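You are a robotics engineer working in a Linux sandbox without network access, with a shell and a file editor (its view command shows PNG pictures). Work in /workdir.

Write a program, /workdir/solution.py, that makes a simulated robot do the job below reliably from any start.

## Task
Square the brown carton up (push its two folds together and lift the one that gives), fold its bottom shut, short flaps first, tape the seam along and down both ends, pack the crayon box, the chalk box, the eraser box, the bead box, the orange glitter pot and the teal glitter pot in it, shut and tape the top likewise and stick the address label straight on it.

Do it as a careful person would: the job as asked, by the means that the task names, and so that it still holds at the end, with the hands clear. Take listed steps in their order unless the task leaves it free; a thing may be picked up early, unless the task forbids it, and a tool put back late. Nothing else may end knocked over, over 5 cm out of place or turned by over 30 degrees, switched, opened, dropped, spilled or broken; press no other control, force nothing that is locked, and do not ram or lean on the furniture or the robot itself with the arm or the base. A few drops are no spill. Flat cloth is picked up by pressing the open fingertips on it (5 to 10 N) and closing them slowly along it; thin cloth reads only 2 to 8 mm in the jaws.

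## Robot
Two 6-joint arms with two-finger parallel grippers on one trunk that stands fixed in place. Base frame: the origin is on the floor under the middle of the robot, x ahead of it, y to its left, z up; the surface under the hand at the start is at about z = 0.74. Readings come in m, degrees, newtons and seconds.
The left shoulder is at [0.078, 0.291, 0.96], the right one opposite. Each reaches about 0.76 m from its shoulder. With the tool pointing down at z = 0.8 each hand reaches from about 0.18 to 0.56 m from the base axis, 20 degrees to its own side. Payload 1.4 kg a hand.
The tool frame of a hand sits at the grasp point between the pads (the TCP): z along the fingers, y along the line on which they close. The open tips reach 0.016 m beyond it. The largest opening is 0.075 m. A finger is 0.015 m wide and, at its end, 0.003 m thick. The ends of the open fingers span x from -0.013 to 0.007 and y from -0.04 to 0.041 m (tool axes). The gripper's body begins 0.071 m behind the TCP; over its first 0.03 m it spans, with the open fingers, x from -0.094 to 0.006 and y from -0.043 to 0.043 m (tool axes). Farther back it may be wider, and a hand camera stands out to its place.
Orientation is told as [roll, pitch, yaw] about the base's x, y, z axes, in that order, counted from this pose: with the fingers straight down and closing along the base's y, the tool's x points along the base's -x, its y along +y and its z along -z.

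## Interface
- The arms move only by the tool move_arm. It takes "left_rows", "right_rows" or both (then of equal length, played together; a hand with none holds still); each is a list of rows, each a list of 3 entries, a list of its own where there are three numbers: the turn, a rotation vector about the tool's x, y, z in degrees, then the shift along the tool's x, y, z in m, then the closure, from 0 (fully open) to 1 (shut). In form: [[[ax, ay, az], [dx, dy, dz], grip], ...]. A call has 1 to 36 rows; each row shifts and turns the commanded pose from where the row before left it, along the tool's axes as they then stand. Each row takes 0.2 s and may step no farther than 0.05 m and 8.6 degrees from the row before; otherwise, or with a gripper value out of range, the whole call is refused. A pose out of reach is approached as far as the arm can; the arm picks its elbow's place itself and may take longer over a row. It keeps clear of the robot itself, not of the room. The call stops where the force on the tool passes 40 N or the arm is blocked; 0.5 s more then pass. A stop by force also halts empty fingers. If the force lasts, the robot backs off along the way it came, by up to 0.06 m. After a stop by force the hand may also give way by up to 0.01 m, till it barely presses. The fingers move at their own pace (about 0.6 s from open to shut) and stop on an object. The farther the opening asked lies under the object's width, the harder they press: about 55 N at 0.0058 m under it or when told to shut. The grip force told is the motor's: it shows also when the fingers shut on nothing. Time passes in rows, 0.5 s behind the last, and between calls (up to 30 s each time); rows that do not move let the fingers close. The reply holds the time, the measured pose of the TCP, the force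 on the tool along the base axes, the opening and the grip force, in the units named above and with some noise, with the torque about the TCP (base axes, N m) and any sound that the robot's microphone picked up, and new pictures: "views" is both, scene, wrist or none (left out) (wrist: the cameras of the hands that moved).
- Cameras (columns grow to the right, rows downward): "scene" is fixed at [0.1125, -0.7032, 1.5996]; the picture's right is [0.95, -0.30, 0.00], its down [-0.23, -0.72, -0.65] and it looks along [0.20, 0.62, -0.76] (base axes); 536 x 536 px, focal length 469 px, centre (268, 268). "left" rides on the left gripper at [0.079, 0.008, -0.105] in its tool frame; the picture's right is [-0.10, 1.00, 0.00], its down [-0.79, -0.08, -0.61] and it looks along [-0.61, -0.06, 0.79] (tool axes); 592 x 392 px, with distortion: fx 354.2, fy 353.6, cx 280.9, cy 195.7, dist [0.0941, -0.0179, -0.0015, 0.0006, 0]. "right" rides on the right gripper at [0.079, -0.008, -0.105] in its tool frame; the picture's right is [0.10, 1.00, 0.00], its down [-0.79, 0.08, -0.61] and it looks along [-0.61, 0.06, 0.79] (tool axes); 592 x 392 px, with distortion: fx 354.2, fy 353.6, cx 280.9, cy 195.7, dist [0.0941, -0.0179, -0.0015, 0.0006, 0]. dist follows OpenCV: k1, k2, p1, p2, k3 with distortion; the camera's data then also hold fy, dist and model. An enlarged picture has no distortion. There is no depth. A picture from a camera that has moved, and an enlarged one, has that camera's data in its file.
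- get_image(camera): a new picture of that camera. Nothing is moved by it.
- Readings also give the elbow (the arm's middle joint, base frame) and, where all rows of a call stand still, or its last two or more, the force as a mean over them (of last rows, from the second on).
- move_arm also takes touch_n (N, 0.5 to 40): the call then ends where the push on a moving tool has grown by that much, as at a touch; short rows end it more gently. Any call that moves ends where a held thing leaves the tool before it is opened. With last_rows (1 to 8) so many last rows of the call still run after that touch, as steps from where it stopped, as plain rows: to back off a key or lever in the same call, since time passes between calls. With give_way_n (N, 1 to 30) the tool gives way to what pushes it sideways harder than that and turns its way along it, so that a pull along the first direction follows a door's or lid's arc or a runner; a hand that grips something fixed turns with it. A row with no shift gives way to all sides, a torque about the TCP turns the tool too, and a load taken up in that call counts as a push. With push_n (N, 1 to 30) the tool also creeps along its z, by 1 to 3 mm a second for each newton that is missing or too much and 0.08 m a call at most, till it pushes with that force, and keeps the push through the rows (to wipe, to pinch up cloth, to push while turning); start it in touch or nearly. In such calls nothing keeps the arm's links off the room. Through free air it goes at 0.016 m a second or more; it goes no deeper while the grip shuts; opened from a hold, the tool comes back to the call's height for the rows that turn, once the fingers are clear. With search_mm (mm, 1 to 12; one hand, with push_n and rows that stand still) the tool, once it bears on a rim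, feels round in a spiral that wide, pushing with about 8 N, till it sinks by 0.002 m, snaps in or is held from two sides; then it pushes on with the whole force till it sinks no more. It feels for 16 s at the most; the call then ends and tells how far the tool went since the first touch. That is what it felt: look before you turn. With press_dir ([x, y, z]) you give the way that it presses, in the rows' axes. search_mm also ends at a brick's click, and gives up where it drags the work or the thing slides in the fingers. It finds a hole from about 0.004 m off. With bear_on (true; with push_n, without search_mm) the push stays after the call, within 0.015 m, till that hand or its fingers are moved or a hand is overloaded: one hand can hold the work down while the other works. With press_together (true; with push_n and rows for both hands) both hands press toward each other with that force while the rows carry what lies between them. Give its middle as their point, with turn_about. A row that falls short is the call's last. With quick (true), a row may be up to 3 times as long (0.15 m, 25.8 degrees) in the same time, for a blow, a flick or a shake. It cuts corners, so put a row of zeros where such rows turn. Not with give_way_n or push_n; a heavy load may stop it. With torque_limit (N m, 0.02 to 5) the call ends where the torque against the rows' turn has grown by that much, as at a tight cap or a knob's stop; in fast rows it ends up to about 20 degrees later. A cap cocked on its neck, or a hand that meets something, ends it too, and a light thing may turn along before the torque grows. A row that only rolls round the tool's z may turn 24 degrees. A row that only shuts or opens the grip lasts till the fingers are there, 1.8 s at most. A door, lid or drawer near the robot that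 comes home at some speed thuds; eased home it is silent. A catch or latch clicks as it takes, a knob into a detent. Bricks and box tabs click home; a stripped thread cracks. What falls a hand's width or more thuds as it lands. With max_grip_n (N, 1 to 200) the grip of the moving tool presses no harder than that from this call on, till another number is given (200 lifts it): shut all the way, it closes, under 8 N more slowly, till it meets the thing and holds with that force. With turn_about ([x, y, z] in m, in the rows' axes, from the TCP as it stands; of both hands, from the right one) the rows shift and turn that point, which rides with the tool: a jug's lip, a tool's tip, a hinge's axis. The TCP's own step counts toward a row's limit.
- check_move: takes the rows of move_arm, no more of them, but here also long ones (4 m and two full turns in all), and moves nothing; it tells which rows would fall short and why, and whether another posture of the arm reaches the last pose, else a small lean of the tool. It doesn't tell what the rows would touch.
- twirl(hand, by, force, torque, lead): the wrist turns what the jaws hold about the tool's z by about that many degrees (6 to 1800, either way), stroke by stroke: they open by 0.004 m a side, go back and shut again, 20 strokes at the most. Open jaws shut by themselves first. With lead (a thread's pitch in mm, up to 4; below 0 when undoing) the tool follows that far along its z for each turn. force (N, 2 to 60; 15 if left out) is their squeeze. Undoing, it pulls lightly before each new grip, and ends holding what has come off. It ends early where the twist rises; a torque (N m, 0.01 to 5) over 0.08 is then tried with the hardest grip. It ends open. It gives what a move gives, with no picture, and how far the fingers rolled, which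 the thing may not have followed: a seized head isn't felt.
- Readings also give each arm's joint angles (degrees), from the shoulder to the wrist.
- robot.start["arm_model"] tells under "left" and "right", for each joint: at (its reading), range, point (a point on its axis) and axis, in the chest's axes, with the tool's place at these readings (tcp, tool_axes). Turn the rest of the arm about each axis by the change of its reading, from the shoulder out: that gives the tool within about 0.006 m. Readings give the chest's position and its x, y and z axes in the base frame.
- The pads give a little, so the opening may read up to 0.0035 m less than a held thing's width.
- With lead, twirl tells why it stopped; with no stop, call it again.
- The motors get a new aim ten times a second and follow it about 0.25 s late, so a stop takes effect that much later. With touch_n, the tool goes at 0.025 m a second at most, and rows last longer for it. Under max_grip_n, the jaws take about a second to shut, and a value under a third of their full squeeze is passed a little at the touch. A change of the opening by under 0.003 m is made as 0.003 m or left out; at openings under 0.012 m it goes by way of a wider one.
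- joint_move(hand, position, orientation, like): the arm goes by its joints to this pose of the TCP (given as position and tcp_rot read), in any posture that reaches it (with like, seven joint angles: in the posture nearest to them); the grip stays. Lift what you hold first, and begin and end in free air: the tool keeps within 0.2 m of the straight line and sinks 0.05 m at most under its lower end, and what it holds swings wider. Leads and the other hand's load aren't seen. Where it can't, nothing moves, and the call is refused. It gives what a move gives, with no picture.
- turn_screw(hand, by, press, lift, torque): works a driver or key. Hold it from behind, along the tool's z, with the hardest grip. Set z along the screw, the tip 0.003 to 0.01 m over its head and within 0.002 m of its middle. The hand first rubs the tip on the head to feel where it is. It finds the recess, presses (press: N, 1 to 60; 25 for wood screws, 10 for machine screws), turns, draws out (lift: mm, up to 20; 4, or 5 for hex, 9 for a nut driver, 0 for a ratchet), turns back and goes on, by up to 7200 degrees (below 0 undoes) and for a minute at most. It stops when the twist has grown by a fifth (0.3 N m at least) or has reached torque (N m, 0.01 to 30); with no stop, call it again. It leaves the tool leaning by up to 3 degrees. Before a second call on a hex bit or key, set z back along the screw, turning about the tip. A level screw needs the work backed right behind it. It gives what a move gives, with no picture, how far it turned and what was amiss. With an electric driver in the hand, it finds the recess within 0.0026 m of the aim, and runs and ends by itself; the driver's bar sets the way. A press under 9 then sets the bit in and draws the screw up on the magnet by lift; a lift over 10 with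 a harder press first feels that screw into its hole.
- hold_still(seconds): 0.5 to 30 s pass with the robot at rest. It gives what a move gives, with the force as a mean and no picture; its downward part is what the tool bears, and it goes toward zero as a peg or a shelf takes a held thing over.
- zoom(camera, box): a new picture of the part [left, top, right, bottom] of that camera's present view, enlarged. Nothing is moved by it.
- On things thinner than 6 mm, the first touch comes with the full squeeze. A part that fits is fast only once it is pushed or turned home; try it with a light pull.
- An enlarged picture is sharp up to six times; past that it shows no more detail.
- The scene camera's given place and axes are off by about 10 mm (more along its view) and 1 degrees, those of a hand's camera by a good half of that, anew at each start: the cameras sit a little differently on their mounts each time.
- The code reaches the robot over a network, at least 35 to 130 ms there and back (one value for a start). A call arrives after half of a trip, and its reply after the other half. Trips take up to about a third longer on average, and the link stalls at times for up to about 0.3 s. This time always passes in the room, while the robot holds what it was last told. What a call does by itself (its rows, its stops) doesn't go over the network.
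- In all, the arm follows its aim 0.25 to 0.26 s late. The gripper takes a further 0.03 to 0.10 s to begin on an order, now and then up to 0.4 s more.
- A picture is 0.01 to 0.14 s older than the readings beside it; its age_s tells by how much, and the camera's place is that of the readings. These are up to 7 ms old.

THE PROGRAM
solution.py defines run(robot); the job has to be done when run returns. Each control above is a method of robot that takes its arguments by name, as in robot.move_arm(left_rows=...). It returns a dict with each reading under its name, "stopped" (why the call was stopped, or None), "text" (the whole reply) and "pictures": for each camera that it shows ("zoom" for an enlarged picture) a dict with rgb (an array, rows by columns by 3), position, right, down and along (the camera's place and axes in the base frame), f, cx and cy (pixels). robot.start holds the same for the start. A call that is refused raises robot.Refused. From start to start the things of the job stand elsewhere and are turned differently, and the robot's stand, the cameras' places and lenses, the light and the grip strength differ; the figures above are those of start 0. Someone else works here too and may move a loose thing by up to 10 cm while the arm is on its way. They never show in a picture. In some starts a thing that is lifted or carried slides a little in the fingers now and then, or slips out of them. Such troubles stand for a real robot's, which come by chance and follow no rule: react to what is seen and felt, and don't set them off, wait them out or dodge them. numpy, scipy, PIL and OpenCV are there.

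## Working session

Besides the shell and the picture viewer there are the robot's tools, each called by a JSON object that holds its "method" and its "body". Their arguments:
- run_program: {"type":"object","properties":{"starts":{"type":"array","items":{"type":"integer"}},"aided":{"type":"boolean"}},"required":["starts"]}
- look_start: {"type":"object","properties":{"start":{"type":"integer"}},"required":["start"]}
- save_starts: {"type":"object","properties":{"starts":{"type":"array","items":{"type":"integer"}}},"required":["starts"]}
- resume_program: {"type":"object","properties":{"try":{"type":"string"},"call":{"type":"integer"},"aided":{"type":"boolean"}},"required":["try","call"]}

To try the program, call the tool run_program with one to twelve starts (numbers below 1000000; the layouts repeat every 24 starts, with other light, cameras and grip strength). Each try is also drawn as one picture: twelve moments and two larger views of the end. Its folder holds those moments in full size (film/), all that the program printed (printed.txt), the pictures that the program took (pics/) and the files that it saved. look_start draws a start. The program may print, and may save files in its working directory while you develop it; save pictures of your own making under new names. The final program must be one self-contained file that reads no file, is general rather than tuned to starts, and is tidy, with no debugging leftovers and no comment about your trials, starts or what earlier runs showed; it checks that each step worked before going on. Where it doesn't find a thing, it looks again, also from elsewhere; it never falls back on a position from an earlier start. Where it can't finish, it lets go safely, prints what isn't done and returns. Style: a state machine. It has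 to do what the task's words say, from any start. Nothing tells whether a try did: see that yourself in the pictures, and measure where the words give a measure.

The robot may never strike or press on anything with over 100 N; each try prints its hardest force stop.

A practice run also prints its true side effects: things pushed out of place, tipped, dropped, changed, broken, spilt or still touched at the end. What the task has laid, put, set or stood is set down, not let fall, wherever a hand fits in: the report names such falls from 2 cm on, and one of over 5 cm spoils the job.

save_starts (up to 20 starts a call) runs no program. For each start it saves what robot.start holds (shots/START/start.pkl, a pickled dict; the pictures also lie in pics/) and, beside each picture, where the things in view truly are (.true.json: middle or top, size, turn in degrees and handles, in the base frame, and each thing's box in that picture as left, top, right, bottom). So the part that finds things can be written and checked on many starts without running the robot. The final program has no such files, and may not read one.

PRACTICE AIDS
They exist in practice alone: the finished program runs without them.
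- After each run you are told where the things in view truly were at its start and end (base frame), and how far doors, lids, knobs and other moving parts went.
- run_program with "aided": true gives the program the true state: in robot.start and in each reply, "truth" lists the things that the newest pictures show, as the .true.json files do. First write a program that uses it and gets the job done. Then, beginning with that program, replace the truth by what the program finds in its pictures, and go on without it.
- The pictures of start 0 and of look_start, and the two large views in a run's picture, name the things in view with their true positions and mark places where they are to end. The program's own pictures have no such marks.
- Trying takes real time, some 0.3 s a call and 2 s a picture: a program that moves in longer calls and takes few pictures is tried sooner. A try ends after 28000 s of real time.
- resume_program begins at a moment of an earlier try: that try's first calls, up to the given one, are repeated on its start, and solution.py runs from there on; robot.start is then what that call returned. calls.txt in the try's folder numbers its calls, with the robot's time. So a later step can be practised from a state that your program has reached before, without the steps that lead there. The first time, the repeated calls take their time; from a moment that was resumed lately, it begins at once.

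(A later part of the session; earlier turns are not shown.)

```bash
cd /workdir/dev && cat >> t72.py <<'E'
    qr=b.right.angles(tip_at(tip,R)); b.right.presses_at=TIP; qb=qr+b.right.bias_for(qr,-13*Z); print('bias',ints(qb-qr))
    print('biased ',[pair(b,b.left.angles(sh@P),qb) for P in F.lean])
    qr=b.right.angles(F.pin[1]); qb=qr+b.right.bias_for(qr,-13*Z)
    print('biased planned',[pair(b,b.left.angles(P),qb) for P in F.lean])
    e={h:a.errors for h,a in b.arms.items()}; Q=[b.left.angles(sh@P) for P in F.lean]; qr=b.right.angles(tip_at(tip,R)); qb=qr+b.right.bias_for(qr,-13*Z)
    for a in b.arms.values(): a.errors=np.zeros(22)
    print('read   ',[pair(b,q,qr) for q in Q]); print('read bi',[pair(b,q,qb) for q in Q])
E
python3 t72.py | grep -v "stance\|hold\|attitude\|span\|turned"
```

```text
140_start90/ck_0217 [ 0.471 -0.045  0.861] -37.196029994236014
planned ['L9 R35 56', 'L13 R35 65', 'L16 R35 61', 'L25 R35 61', 'L22 R35 66', 'L25 R35 64', 'L18 R35 52']
actual  ['L33 R4 40', 'L8 R4 54', 'L16 R35 56', 'L26 R35 57', 'L22 R35 63', 'L26 R35 60', 'L18 R35 51']
bias (0,5,3,7,0,1)
biased  ['L26 R4 18', 'L9 R35 34', 'L9 R35 31', 'L9 R35 37', 'L18 R35 31', 'L9 R35 34', 'L9 R35 31']
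biased planned ['L26 R4 44', 'L9 R35 39', 'L9 R35 37', 'L18 R35 42', 'L18 R35 37', 'L9 R35 41', 'L9 R35 43']
read    ['L33 R4 38', 'L8 R4 59', 'L13 R35 61', 'L22 R35 63', 'L22 R35 65', 'L13 R35 67', 'L9 R35 52']
read bi ['L26 R4 16', 'L9 R35 39', 'L9 R35 32', 'L9 R35 36', 'L18 R35 34', 'L9 R35 33', 'L9 R35 33']
140_start87/ck_1017 [ 0.476 -0.043  0.788] -37.12267268172114
planned ['L17 R6 47', 'L17 R7 62', 'L17 R7 61', 'L17 R35 48', 'L26 R35 48', 'L17 R35 47', 'L26 R7 52']
actual  ['L17 R6 38', 'L17 R7 56', 'L17 R7 54', 'L17 R35 47', 'L26 R35 47', 'L17 R35 47', 'L26 R7 44']
bias (0,5,3,7,-3,1)
biased  ['L17 R5 23', 'L17 R6 38', 'L9 R32 35', 'L13 R35 30', 'L20 R32 36', 'L9 R32 32', 'L9 R35 26']
biased planned ['L26 R5 35', 'L17 R6 46', 'L9 R32 41', 'L13 R35 33', 'L22 R35 40', 'L11 R35 35', 'L9 R35 27']
read    ['L17 R6 21', 'L8 R4 46', 'L17 R7 41', 'L17 R35 38', 'L26 R35 43', 'L17 R35 40', 'L26 R7 34']
read bi ['L17 R5 6', 'L17 R6 22', 'L17 R7 27', 'L11 R32 25', 'L15 R35 30', 'L11 R32 26', 'L26 R6 20']
```

```bash
cd /workdir/dev && cat > t74.py <<'E'
from off import *
import itertools
def amp(h,q):
    p,R,_,_=chain(h,q+.01*np.vstack([np.zeros(6),np.eye(6)]))
    J=np.c_[(p[1:]-p[0]),Rotation.from_matrix(R[1:]@R[0].T).as_rotvec()]/np.radians(.01)
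    A=np.linalg.inv(J)[:3]*(FRICTION*STIFFNESS)
    return max(norm(A@np.array(s)) for s in itertools.product((1,-1),repeat=6)), ints(np.linalg.norm(A,axis=0))
job=load_job('140_start90/ck_0297'); b=job.body
for k,R in enumerate(ATTITUDES):
    if np.abs(100*R[:,2]-vec(48,82,-31)).max()<2:
        P=tip_at(job.carton.pose@vec(.05,-.08,-.015),R); q=b.right.angles(P)
        if room_in_joints(q)>10: print(ints(q),room_in_joints(q).round(),amp('right',q), (1000*b.clearance('right',q[None],[],touched=[job.carton.hull])).round(), (1000*b.clearance('right',q[None],b.surroundings)).round())
print(amp('right',vec(-7,26,145,-37,143,97)))
for q3 in (30,45,60,90,120,140,150,160):
    print(q3,[round(amp('right',vec(0,25,q3,0,q5,0))[0]) for q5 in (90,120,140,150,160)])
E
python3 t74.py; cd ..; python3 dev/mont.py tmp/m.png 3 0.8 runs/140_start90/s0305_trouble.jpg runs/140_start90/s0324_trouble.jpg runs/140_start90/s0342_trouble.jpg
```

```text
(3,30,140,-49,37,-86) 22.0 (10.8926071932094, '(1,7,5,1,0,0)') [20.] [12.]
(2,29,136,-42,36,-56) 24.0 (10.690238023779894, '(1,7,6,1,0,0)') [24.] [-18.]
(1,30,131,-37,35,-28) 23.0 (10.676200386756108, '(1,6,6,1,0,0)') [24.] [16.]
(-1,33,126,-34,33,0) 21.0 (10.804128021277903, '(1,6,6,1,0,0)') [20.] [49.]
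(-3,37,123,-34,32,28) 20.0 (10.919690140550648, '(1,6,6,1,0,0)') [20.] [39.]
(-4,41,122,-35,31,57) 19.0 (10.953814685580209, '(1,6,6,1,0,0)') [20.] [30.]
(-4,44,124,-40,31,86) 19.0 (10.881229302225437, '(1,6,6,1,0,1)') [24.] [4.]
(11.224651211758827, '(1,7,5,1,0,1)')
30 [57, 57, 57, 57, 57]
45 [30, 30, 30, 30, 30]
60 [21, 21, 21, 21, 21]
90 [13, 13, 13, 14, 14]
120 [11, 11, 11, 12, 13]
140 [11, 11, 12, 13, 15]
150 [12, 12, 13, 14, 17]
160 [13, 14, 15, 17, 21]
```

View /workdir/tmp/m.png

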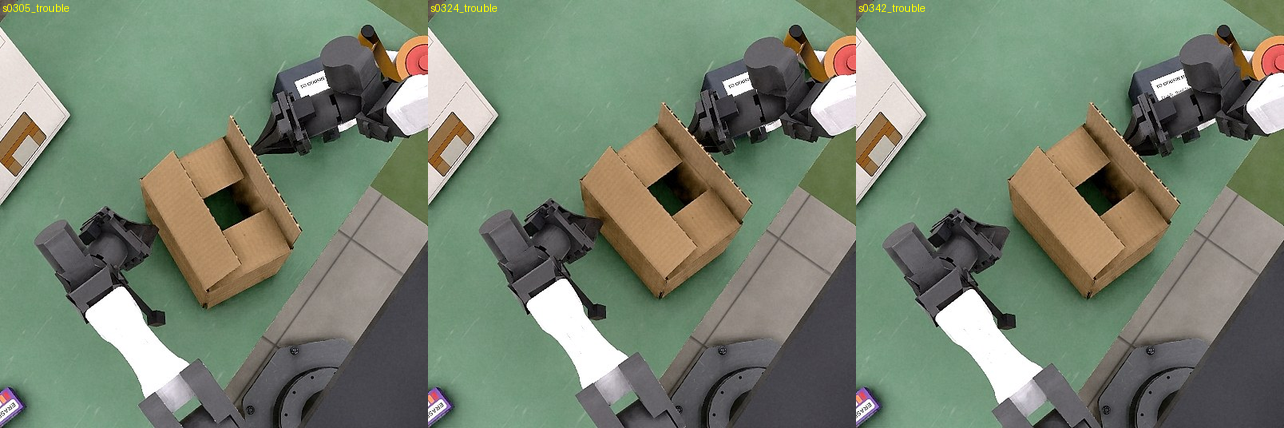

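```bash
cd /workdir/dev && cat > t74.py <<'E'
from off import *
calls,packed,T=pickle.loads(zlib.decompress(open(glob.glob('/workdir/runs/140_start90/ck_0297*')[0],'rb').read()))
job=load_job('140_start90/ck_0297'); b=job.body
print(job.eyes.places['feeder'].p, job.eyes.places['feeder'].yaw, {k:T[k] for k in T if 'label' in k})
for k,R in enumerate(ATTITUDES):
    if np.abs(100*R[:,2]-vec(48,82,-31)).max()<2:
        P=tip_at(job.carton.pose@vec(.05,-.08,-.015),R); q=b.right.angles(P)
        if room_in_joints(q)>10:
            why(b,'right',[P,P.shifted(-.018*job.carton.pose.R[:,1])],b.surroundings,0); print('      cam',P@vec(.082,0,-.116), 'heel', P@vec(-.082,0,-.118))
print(list(b.things))
E
python3 t74.py; sed -n 305,312p ../runs/140_start90/calls.txt; grep -n "attitudes\|slide" ../runs/140_start90/log.txt | tail -4
```

```text
[ 0.45  -0.362  0.74 ] -32.373023298821664 {'address label': {'name': 'address label', 'centre': [0.447, -0.364, 0.815], 'size': [0.076, 0.114, 0.0], 'yaw': -122.0, 'tilt': 0, 'foot_top_z': [0.814, 0.816], 'call': 297}, 'label feeder': {'name': 'label feeder', 'centre': [0.469, -0.377, 0.777], 'size': [0.12, 0.118, 0.075], 'yaw': -122.0, 'tilt': 0, 'foot_top_z': [0.74, 0.815], 'call': 297}}
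    j(3,30,140,-49,37,-86):22 o1 b40 12 | j(0,29,141,-47,34,-88):21 o1 b40 12
      cam [ 0.485 -0.313  0.847] heel [ 0.374 -0.221  0.925]
    j(2,29,136,-42,36,-56):24 o1 b40 -18 | j(0,27,137,-40,34,-59):22 o1 b40 -18
      cam [ 0.454 -0.305  0.817] heel [ 0.404 -0.228  0.953]
    j(1,30,131,-37,35,-28):23 o1 b40 16 | j(-2,28,132,-35,33,-31):21 o1 b40 13
      cam [ 0.415 -0.287  0.806] heel [ 0.439 -0.245  0.963]
    j(-1,33,126,-34,33,0):21 o1 b27 49 | j(-4,32,127,-32,31,-3):19 o1 b27 41
      cam [ 0.38  -0.263  0.817] heel [ 0.472 -0.268  0.953]
    j(-3,37,123,-34,32,28):20 o1 b27 39 | j(-5,36,124,-31,30,25):18 o1 b27 30
      cam [ 0.358 -0.239  0.847] heel [ 0.493 -0.29   0.925]
    j(-4,41,122,-35,31,57):19 o1 b30 30 | j(-7,40,123,-33,29,54):17 o1 b30 20
      cam [ 0.355 -0.222  0.887] heel [ 0.496 -0.306  0.888]
    j(-4,44,124,-40,31,86):19 o1 b33 4 | j(-7,43,125,-37,29,83):17 o1 b33 -13
      cam [ 0.371 -0.216  0.928] heel [ 0.48  -0.311  0.85 ]
['card', 'carton', 'feeder', 'chalk box', 'eraser box', 'bead box', 'orange glitter pot', 'teal glitter pot', 'gun', 'crayon box']
305 579.8 s zoom
306 580.6 s move_arm
307 581.4 s move_arm
308 583.0 s move_arm
309 584.6 s move_arm
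310 585.4 s joint_move
311 589.8 s move_arm
312 590.6 s joint_move
150:  attitudes (22,22,20) (15,-85,-50) (15,-85,-50)
151:  attitudes (21,24,24) (48,82,-31) (48,82,-31)
152:  slide 3 of 3 (50,80,-15,50,-80,-15) (130,130,129)
156:TROUBLE centre stopped in row 5 (right hand): the force on the tool passed its limit at 40 N (the readings are from @centre:3035>slide_carton:3030>slide:1291>move:693>play:644
```

```bash
cd /workdir && sed -n 129,156p runs/140_start90/log.txt | grep -v "!!\|TROUBLE\|attit" | cut -c1-200; ls runs/140_start90/pics | awk -F_ '$1>=305 && $1<=375' | grep png | tr '\n' ' '; python3 - <<'E'
from PIL import Image
ims=[Image.open('/workdir/runs/140_start90/s0%d_trouble.jpg'%n).crop((300,20,536,256)).resize((590,590),Image.LANCZOS) for n in (324,360)]
m=Image.new('RGB',(1180,590)); [m.paste(im,(590*k,0)) for k,im in enumerate(ims)]; m.save('/workdir/tmp/m.png')
E
```

```text
#304 t580 trouble l (563,-2,842) e(0,0,0) r(0,0,0) f(0,0,0) w0 F5 L(0,0,0) | r (501,-182,865) e(0,0,0) r(0,0,0) f(0,0,0) w0 F12 L(0,0,0)
   #305 trouble T(477,-59,861) -26  Kb:52 Rb:89 Kw:93 Rw:87 in (473,-59,901) -24.0
== centre #313 t595 wall 737
  slide 3 of 3 (50,80,-15,50,-80,-15) (130,130,129)
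#323 t616 trouble l (547,-27,842) e(0,0,0) r(0,0,0) f(0,0,0) w0 F2 L(0,0,0) | r (509,-185,859) e(0,0,0) r(0,0,0) f(0,0,0) w0 F12 L(0,0,0)
   #324 trouble T(466,-91,861) -16  Kb:51 Rb:89 Kw:93 Rw:87 in (463,-91,901) -14.0
== centre #332 t632 wall 771
  slide 3 of 3 (50,80,-15,50,-80,-15) (130,130,129)
#341 t651 trouble l (564,5,851) e(0,0,0) r(0,0,0) f(0,0,0) w0 F6 L(0,0,0) | r (490,-182,866) e(0,0,0) r(0,0,0) f(0,0,0) w0 F10 L(0,0,0)
   #342 trouble T(466,-91,861) -16  Kb:51 Rb:89 Kw:93 Rw:87 in (463,-91,901) -14.0
== centre #350 t666 wall 799
  slide 3 of 3 (50,80,-15,50,-80,-15) (130,130,129)
#359 t686 trouble l (559,-10,849) e(0,0,0) r(0,0,0) f(0,0,0) w0 F4 L(0,0,0) | r (507,-186,863) e(0,0,0) r(0,0,0) f(0,0,0) w0 F12 L(0,0,0)
   #360 trouble T(467,-88,861) -15  Kb:51 Rb:89 Kw:93 Rw:87 in (464,-88,901) -14.0
306_zoom.png 308_zoom.png 312_zoom.png 316_left.png 317_zoom.png 320_zoom.png 330_zoom.png 333_right.png 337_left.png 347_zoom.png 368_zoom.png 
```

View /workdir/tmp/m.png

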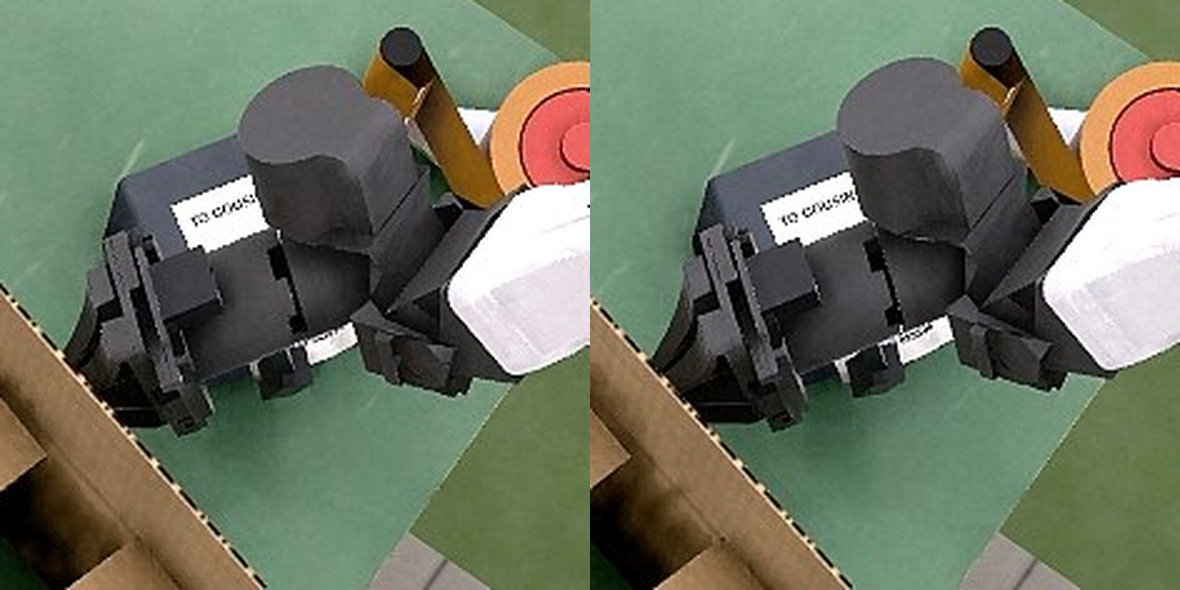

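```bash
cd /workdir && wc -l src/*.py && cat src/a_head.py src/b_arm.py
```

```text
   160 src/a_head.py
   240 src/b_arm.py
   158 src/c_cam.py
   435 src/d_body.py
   172 src/e_flat.py
    71 src/f_carton.py
   215 src/g1_square.py
   241 src/g2_flaps.py
   168 src/g3_tape.py
    32 src/g4_turn.py
   190 src/g5_pack.py
   144 src/g6_label.py
   443 src/g7_see.py
   452 src/h_job.py
  3121 total
"""Erect, tape, pack, close and label a carton with two soft arms.

The job is a state machine (class Job). The arms first calibrate themselves on the flat carton.
Lengths are in metres, angles in degrees, places in the robot's base frame.
"""
import re
from collections import Counter, namedtuple
from contextlib import suppress

import cv2
import numpy as np
from scipy import ndimage
from scipy.optimize import least_squares
from scipy.spatial.transform import Rotation, Slerp

X, Y, Z = np.eye(3)
HANDS = ("left", "right")
SIDE = {"left": 1.0, "right": -1.0}
TABLE = 0.74


class Trouble(Exception):
    """A step did not work and could not be put right."""


# ---------------------------------------------------------------- geometry

def vec(*numbers):
    return np.array(numbers, float)


def norm(v):
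    return float(np.linalg.norm(v))


def unit(v):
    return np.asarray(v, float) / (np.linalg.norm(v, axis=-1, keepdims=True) + 1e-12)


def dot(a, b):
    return (a * b).sum(-1)


def sin(degrees):
    return np.sin(np.radians(degrees))


def cos(degrees):
    return np.cos(np.radians(degrees))


def angle_of(x, y):
    return np.degrees(np.arctan2(y, x))


def heading(v):
    return float(angle_of(v[0], v[1]))


def wrap(angle, period=360.0):
    return (angle + period / 2) % period - period / 2


def rot(axis, degrees):
    x, y, z = unit(axis)
    cross = np.array([[0, -z, y], [z, 0, -x], [-y, x, 0]])
    return np.eye(3) + sin(degrees) * cross + (1 - cos(degrees)) * cross @ cross


def rotvec(R):
    return np.degrees(Rotation.from_matrix(R).as_rotvec())


def from_rotvec(v):
    return rot(v, norm(v))


def axes(z, x=None, y=None):
    """Right-handed axes from the z axis and a hint for one of the others."""
    z = unit(z)
    y = unit(np.cross(z, x)) if x is not None else unit(np.asarray(y, float) - np.dot(y, z) * z)
    return np.column_stack([np.cross(y, z), y, z])


class Pose(namedtuple("Pose", "p R")):
    """A place and a turn. `a @ b` chains poses, `a @ points` maps points out of the frame."""

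    def __matmul__(self, other):
        if isinstance(other, Pose):
            return Pose(self.p + self.R @ other.p, self.R @ other.R)
        return self.p + np.asarray(other, float) @ self.R.T

    def inverse(self):
        return Pose(-self.R.T @ self.p, self.R.T)

    def local(self, points):
        return (np.asarray(points, float) - self.p) @ self.R

    def shifted(self, by):
        return Pose(self.p + by, self.R)

    def turned(self, R, about):
        return Pose(about + R @ (self.p - about), R @ self.R)

    def toward(self, other, part):
        turn = from_rotvec(part * rotvec(self.R.T @ other.R))
        return Pose(self.p + part * (other.p - self.p), self.R @ turn)

    @property
    def yaw(self):
        return heading(self.R[:, 0])


def stack(poses):
    return Pose(np.array([pose.p for pose in poses]), np.array([pose.R for pose in poses]))


def level(x, y, z, yaw):
    return Pose(vec(x, y, z), rot(Z, yaw))


Block = namedtuple("Block", "pose half")


def block(frame, low, high):
    """The box between two corners of a frame."""
    low, high = np.asarray(low, float), np.asarray(high, float)
    return Block(Pose(frame @ ((low + high) / 2), frame.R), np.abs(high - low) / 2)


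def moved(box, frame):
    return Block(frame @ box.pose, box.half)


def distance_to(box, points):
    beyond = np.abs(box.pose.local(points)) - box.half
    return np.linalg.norm(np.maximum(beyond, 0), axis=-1) + np.minimum(beyond.max(-1), 0)


def corners_of(box):
    return box.pose @ (vec(*[(x, y, z) for x in (-1, 1) for y in (-1, 1) for z in (-1, 1)]) * box.half)


def gap(box, others):
    """The least distance between the corners of one box and the others, or theirs and it."""
    return min(distance_to(a, corners_of(b)).min() for other in others for a, b in ((box, other), (other, box)))


def near(frame, other, distance, turn):
    return norm((frame.p - other.p)[:2]) < distance and abs(wrap(frame.yaw - other.yaw)) < turn


def inside(corners, points):
    """How far points lie inside a convex outline."""
    sides = unit(np.roll(corners, -1, 0) - corners)
    return dot(points[..., None, :2] - corners, sides[:, ::-1] * vec(-1, 1)).min(-1)


BASE = level(0, 0, 0, 0)


# ---------------------------------------------------------------- the arms

DOWN = np.diag([-1.0, 1.0, -1.0])
TIP = vec(-0.003, 0, 0.016)
WIDEST = 0.075
LIMITS = vec((-148, 173), (-88, 118), (2, 175), (-88, 88), (2, 178), (-118, 118))
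FRICTION = vec(0.25, 1.05, 0.9, 1.05, 0.95, 0.9)
WIND_UP = 0.075
STIFFNESS = np.radians(vec(80, 80, 80, 10, 10, 10))

# An arm's errors: joint zeros, shift and tilt of its foot, sag of four joints under their load,
# shift and tilt of its camera. The usual values, and how far they may lie from them.
USUAL_ERRORS = vec(0, 0, .3, 1.2, .8, 0, .006, 0, 0, 0, -.8, 0, .06, .04, .45, .9, 0, 0, 0, 0, 0, 0)
ERROR_SPREAD = vec(.3, .8, .6, 1.5, 1.5, 6, .006, .005, .005, .5, .6, .3, .06, .08, .2, .4,
                   .005, .005, .005, .45, .45, .45)

# Balls that cover the hand, in the tool's axes: x, y, z, radius.
FINGER_BALLS = vec((-.003, .002, .008, .008), (-.002, .004, -.008, .008), (-.017, .004, -.009, .008),
                   (-.005, .008, -.026, .011), (-.029, .007, -.028, .011), (-.008, .012, -.05, .014),
                   (-.042, .011, -.045, .013), (-.063, .011, -.055, .012), (-.082, .011, -.061, .011))
TIP_BALLS = [9, 10, 11, 18, 19, 20]
PALM_BALLS = vec(*[(x, y, -.086, .017) for x in (-.009, -.044, -.079) for y in (-.031, 0, .031)],
                 (-.044, 0, -.125, .036), (-.082, 0, -.118, .018), (.018, 0, -.122, .011),
                 (.046, 0, -.12, .011), (.082, 0, -.116, .021))


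def chain(hand, q):
    """Tool places, tool axes, points along the links and joint loads for rows of joint angles."""
    s = SIDE[hand]
    q = np.atleast_2d(q)[:, :, None]
    out = cos(q[:, 0]) * X - s * sin(q[:, 0]) * Y
    across = np.cross(Z, out)

    def pitched(angle):
        return cos(angle) * out - sin(angle) * Z, sin(angle) * out + cos(angle) * Z

    shoulder = vec(.06, .3 * s, .96) + .02 * out
    elbow = shoulder + .264 * pitched(q[:, 1])[1]
    ahead, above = pitched(q[:, 1] + q[:, 2] - 90)
    wrist = elbow + .245 * ahead + .06 * above
    link, up = pitched(q[:, 1] + q[:, 2] + q[:, 3] - 90)
    knuckle = wrist + .074 * link
    swing, roll = s * (q[:, 4] - 90), -s * q[:, 5]
    z = cos(swing) * link + sin(swing) * across
    side = cos(swing) * across - sin(swing) * link
    x = sin(roll) * side - cos(roll) * up
    p = knuckle + .1663 * z + .044 * x
    masses = [(1, 1.47, (shoulder + elbow) / 2), (2, .98, (elbow + wrist) / 2),
              (3, .47, .3 * wrist + .7 * knuckle), (4, 1.0, knuckle + .052 * z)]
    joints = [(1, shoulder, across), (2, elbow, across), (3, wrist, across), (4, knuckle, s * up)]
    loads = [sum((np.cross(middle - at, -9.81 * mass * Z) * axis).sum(1)
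                 for link_number, mass, middle in masses if link_number >= number)
             for number, at, axis in joints]
    links = [shoulder, elbow, elbow + .06 * above, wrist, knuckle, knuckle + .055 * up]
    return p, np.stack([x, np.cross(z, x), z], -1), np.stack(links, 1), np.stack(loads, 1)


def joint_angles(hand, pose):
    """The joint angles (elbow up) of one or many tool poses; beyond reach the elbow leaves its range."""
    s = SIDE[hand]
    x, z = pose.R[..., 0], pose.R[..., 2]
    knuckle = pose.p - .1663 * z - .044 * x - vec(.06, .3 * s, .96)
    out = unit(knuckle * vec(1, 1, 0))
    across = np.cross(Z, out)
    link = unit(z - dot(z, across)[..., None] * across)
    wrist = knuckle - .074 * link - .02 * out
    upper, fore = .264, np.hypot(.245, .06)
    span = (dot(wrist, wrist) - upper ** 2 - fore ** 2) / (2 * upper * fore)
    bend = np.degrees(np.arccos(np.clip(span, -1, 1)))
    q2 = angle_of(wrist[..., 2], dot(wrist, out)) - angle_of(upper + fore * cos(bend), fore * sin(bend))
    q3 = bend + angle_of(.245, .06) - 100 * np.maximum(span - 1, 0)
    q4 = wrap(angle_of(dot(link, out), -link[..., 2]) - q2 - q3 + 90)
    q5 = 90 + s * angle_of(dot(z, link), dot(z, across))
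    under = np.cross(across, link)
    q6 = -s * angle_of(dot(under, x), dot(np.cross(under, x), z))
    return np.stack([-s * angle_of(out[..., 0], out[..., 1]), q2, q3, q4, q5, q6], -1)


def levers(hand, q, point):
    """Joint torques (rows) for a newton along each base axis (columns) at a point of the tool."""
    p, R, _, _ = chain(hand, q + .01 * np.vstack([np.zeros(6), np.eye(6)]))
    places = p + R @ point
    return (places[1:] - places[0]) / np.radians(.01)


def room_in_joints(q):
    """Degrees left to the nearest joint stop, to a straight or folded elbow or to a locked wrist."""
    q = np.asarray(q)
    stops = np.minimum(q - LIMITS[:, 0], LIMITS[:, 1] - q).min(-1)
    return np.min([stops, (q[..., 2] - 24) / 2, 162 - q[..., 2], 78 - np.abs(q[..., 4] - 90)], 0)


def foot_error(hand, errors):
    foot, tilt = vec(.06, .3 * SIDE[hand], .919), from_rotvec(errors[9:12])
    return Pose(foot - tilt @ foot + errors[6:9], tilt)


def joint_errors(hand, q, errors):
    return errors[:6] + np.pad(errors[12:16] * chain(hand, q)[3], ((0, 0), (1, 1)))


def true_chain(hand, q, errors):
    """Where the tool and the links really are at these motor angles."""
    p, R, links, _ = chain(hand, q + joint_errors(hand, q, errors))
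    foot = foot_error(hand, errors)
    return foot @ p, foot.R @ R, foot @ links


def read_pose(reply, hand):
    turn = Rotation.from_euler("xyz", reply[hand + "_tcp_rot"], degrees=True).as_matrix()
    return Pose(np.array(reply[hand + "_position"], float), turn @ DOWN)


def pointing(toward, tilt, roll=0.0):
    """Tool axes: straight down, then tilted so that the fingers point toward a heading, then rolled."""
    return rot(Z, toward) @ rot(Y, -tilt) @ DOWN @ rot(Z, roll)


def tip_at(point, R):
    """The tool pose that puts the middle between the fingertips at a point."""
    return Pose(np.asarray(point, float) - R @ TIP, R)


def drawn_back(pose, distance):
    return pose.shifted(-distance * pose.R[:, 2])


def closure(width):
    return float(np.clip(1 - width / WIDEST, 0, 1))


class Arm:
    """One arm: its calibration, its last readings and what it was last told."""

    def __init__(self, hand, reply):
        self.hand, self.foot = hand, vec(.06, .3 * SIDE[hand], .919)
        self.errors = USUAL_ERRORS.copy()
        self.sent = read_pose(reply, hand)
        self.aim = joint_angles(hand, self.sent)
        self.lead = self.bias = np.zeros(6)
        self.force = np.zeros(3)
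        self.carry()
        self.read(reply)
        self.astray = True
        self.grip = closure(self.width)
        picture = reply["pictures"][hand]
        self.mount = self.sent.inverse() @ Camera(picture).pose

    def read(self, reply):
        self.q = joint_angles(self.hand, read_pose(reply, self.hand))
        self.width, self.joints = reply[self.hand + "_gripper_width"], list(reply[self.hand + "_joint angles"])

    def carry(self, held=None, balls=np.zeros((0, 4)), weight=0.0, weight_at=np.zeros(3)):
        """Note what the hand holds: its frame in the tool's axes, balls that cover it and its weight."""
        frame = BASE if held is None else held
        self.held, self.load = held, np.c_[frame @ balls[:, :3], balls[:, 3]]
        self.weight, self.weight_at, self.presses_at = weight, frame @ weight_at, TIP

    @property
    def pinching(self):
        return self.grip == 1 and self.width > .0012

    def pose_at(self, q):
        p, R, _ = true_chain(self.hand, q, self.errors)
        return Pose(p[0], R[0])

    @property
    def strain(self):
        """How far each motor is behind its command."""
        return self.aim + self.lead + self.bias - self.q

    def bias_for(self, q, force):
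        """How far beyond these angles the soft motors must be sent to bear the load and press."""
        if not self.weight and not force.any():
            return np.zeros(6)
        return (levers(self.hand, q, self.presses_at) @ force
                + levers(self.hand, q, self.weight_at)[:, 2] * self.weight) / STIFFNESS

    def force_for(self, deflection):
        """The force at the pressing point that best explains so much give in the motors."""
        per_newton = levers(self.hand, self.q, self.presses_at) / STIFFNESS[:, None]
        return np.linalg.lstsq(per_newton / FRICTION[:, None], deflection / FRICTION, rcond=None)[0]

    @property
    def felt(self):
        """The force with which the hand presses."""
        return self.force_for(self.strain - self.bias_for(self.q, np.zeros(3)))

    @property
    def wanting(self):
        """The further force that would bring the hand to its aim."""
        return self.force_for(self.aim - self.q + WIND_UP * self.strain)

    @property
    def pose(self):
        return self.pose_at(self.q - WIND_UP * self.strain)

    @property
    def aimed(self):
        return self.pose_at(self.aim)

    @property
    def tip(self):
        return self.pose @ TIP

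    @property
    def lag(self):
        return self.tip - self.aimed @ TIP

    def angles(self, pose):
        """The motor angles that really bring the tool to a pose, or to each of a stack of poses."""
        foot = foot_error(self.hand, self.errors).inverse()
        q = joint_angles(self.hand, Pose(foot @ pose.p, foot.R @ pose.R))
        return q - joint_errors(self.hand, q.reshape(-1, 6), self.errors).reshape(q.shape)

    def room(self, *poses):
        return float(room_in_joints(self.angles(stack(poses))).min())

    def in_joints(self, rows):
        """Rows of (pose, grip, force) with motor angles for the poses. The arm stops short of poses just beyond its reach."""
        q, reached, least = self.aim, self.aimed, min(-3, room_in_joints(self.aim) - 1)
        for pose, grip, force in rows:
            if self.room(pose) > least:
                q, reached = self.angles(pose), pose
            elif norm(pose.p - reached.p) > .03:
                raise Trouble(f"the {self.hand} arm cannot reach")
            yield q, grip, force

    def balls(self, q, width=None):
        """Middles (rows by balls by 3) and radii of balls that cover the arm and its load."""
        p, R, links = true_chain(self.hand, q, self.errors)
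        finger = FINGER_BALLS + vec(0, (self.width if width is None else width) / 2, 0, 0)
        tool = np.vstack([finger, finger * vec(1, -1, 1, 1), PALM_BALLS, self.load])
        spots = [(0, 1, .5, .05), (0, 1, .8, .05), (1, 2, .3, .06), (2, 3, .25, .04), (2, 3, .5, .04),
                 (2, 3, .75, .04), (2, 3, 1, .045), (3, 4, 1, .038), (4, 5, 1, .04)]
        along = np.stack([links[:, a] + part * (links[:, b] - links[:, a]) for a, b, part, _ in spots], 1)
        middles = np.concatenate([along, p[:, None] + np.einsum("nij,kj->nki", R, tool[:, :3])], 1)
        return middles, np.r_[[spot[3] for spot in spots], tool[:, 3]]
```

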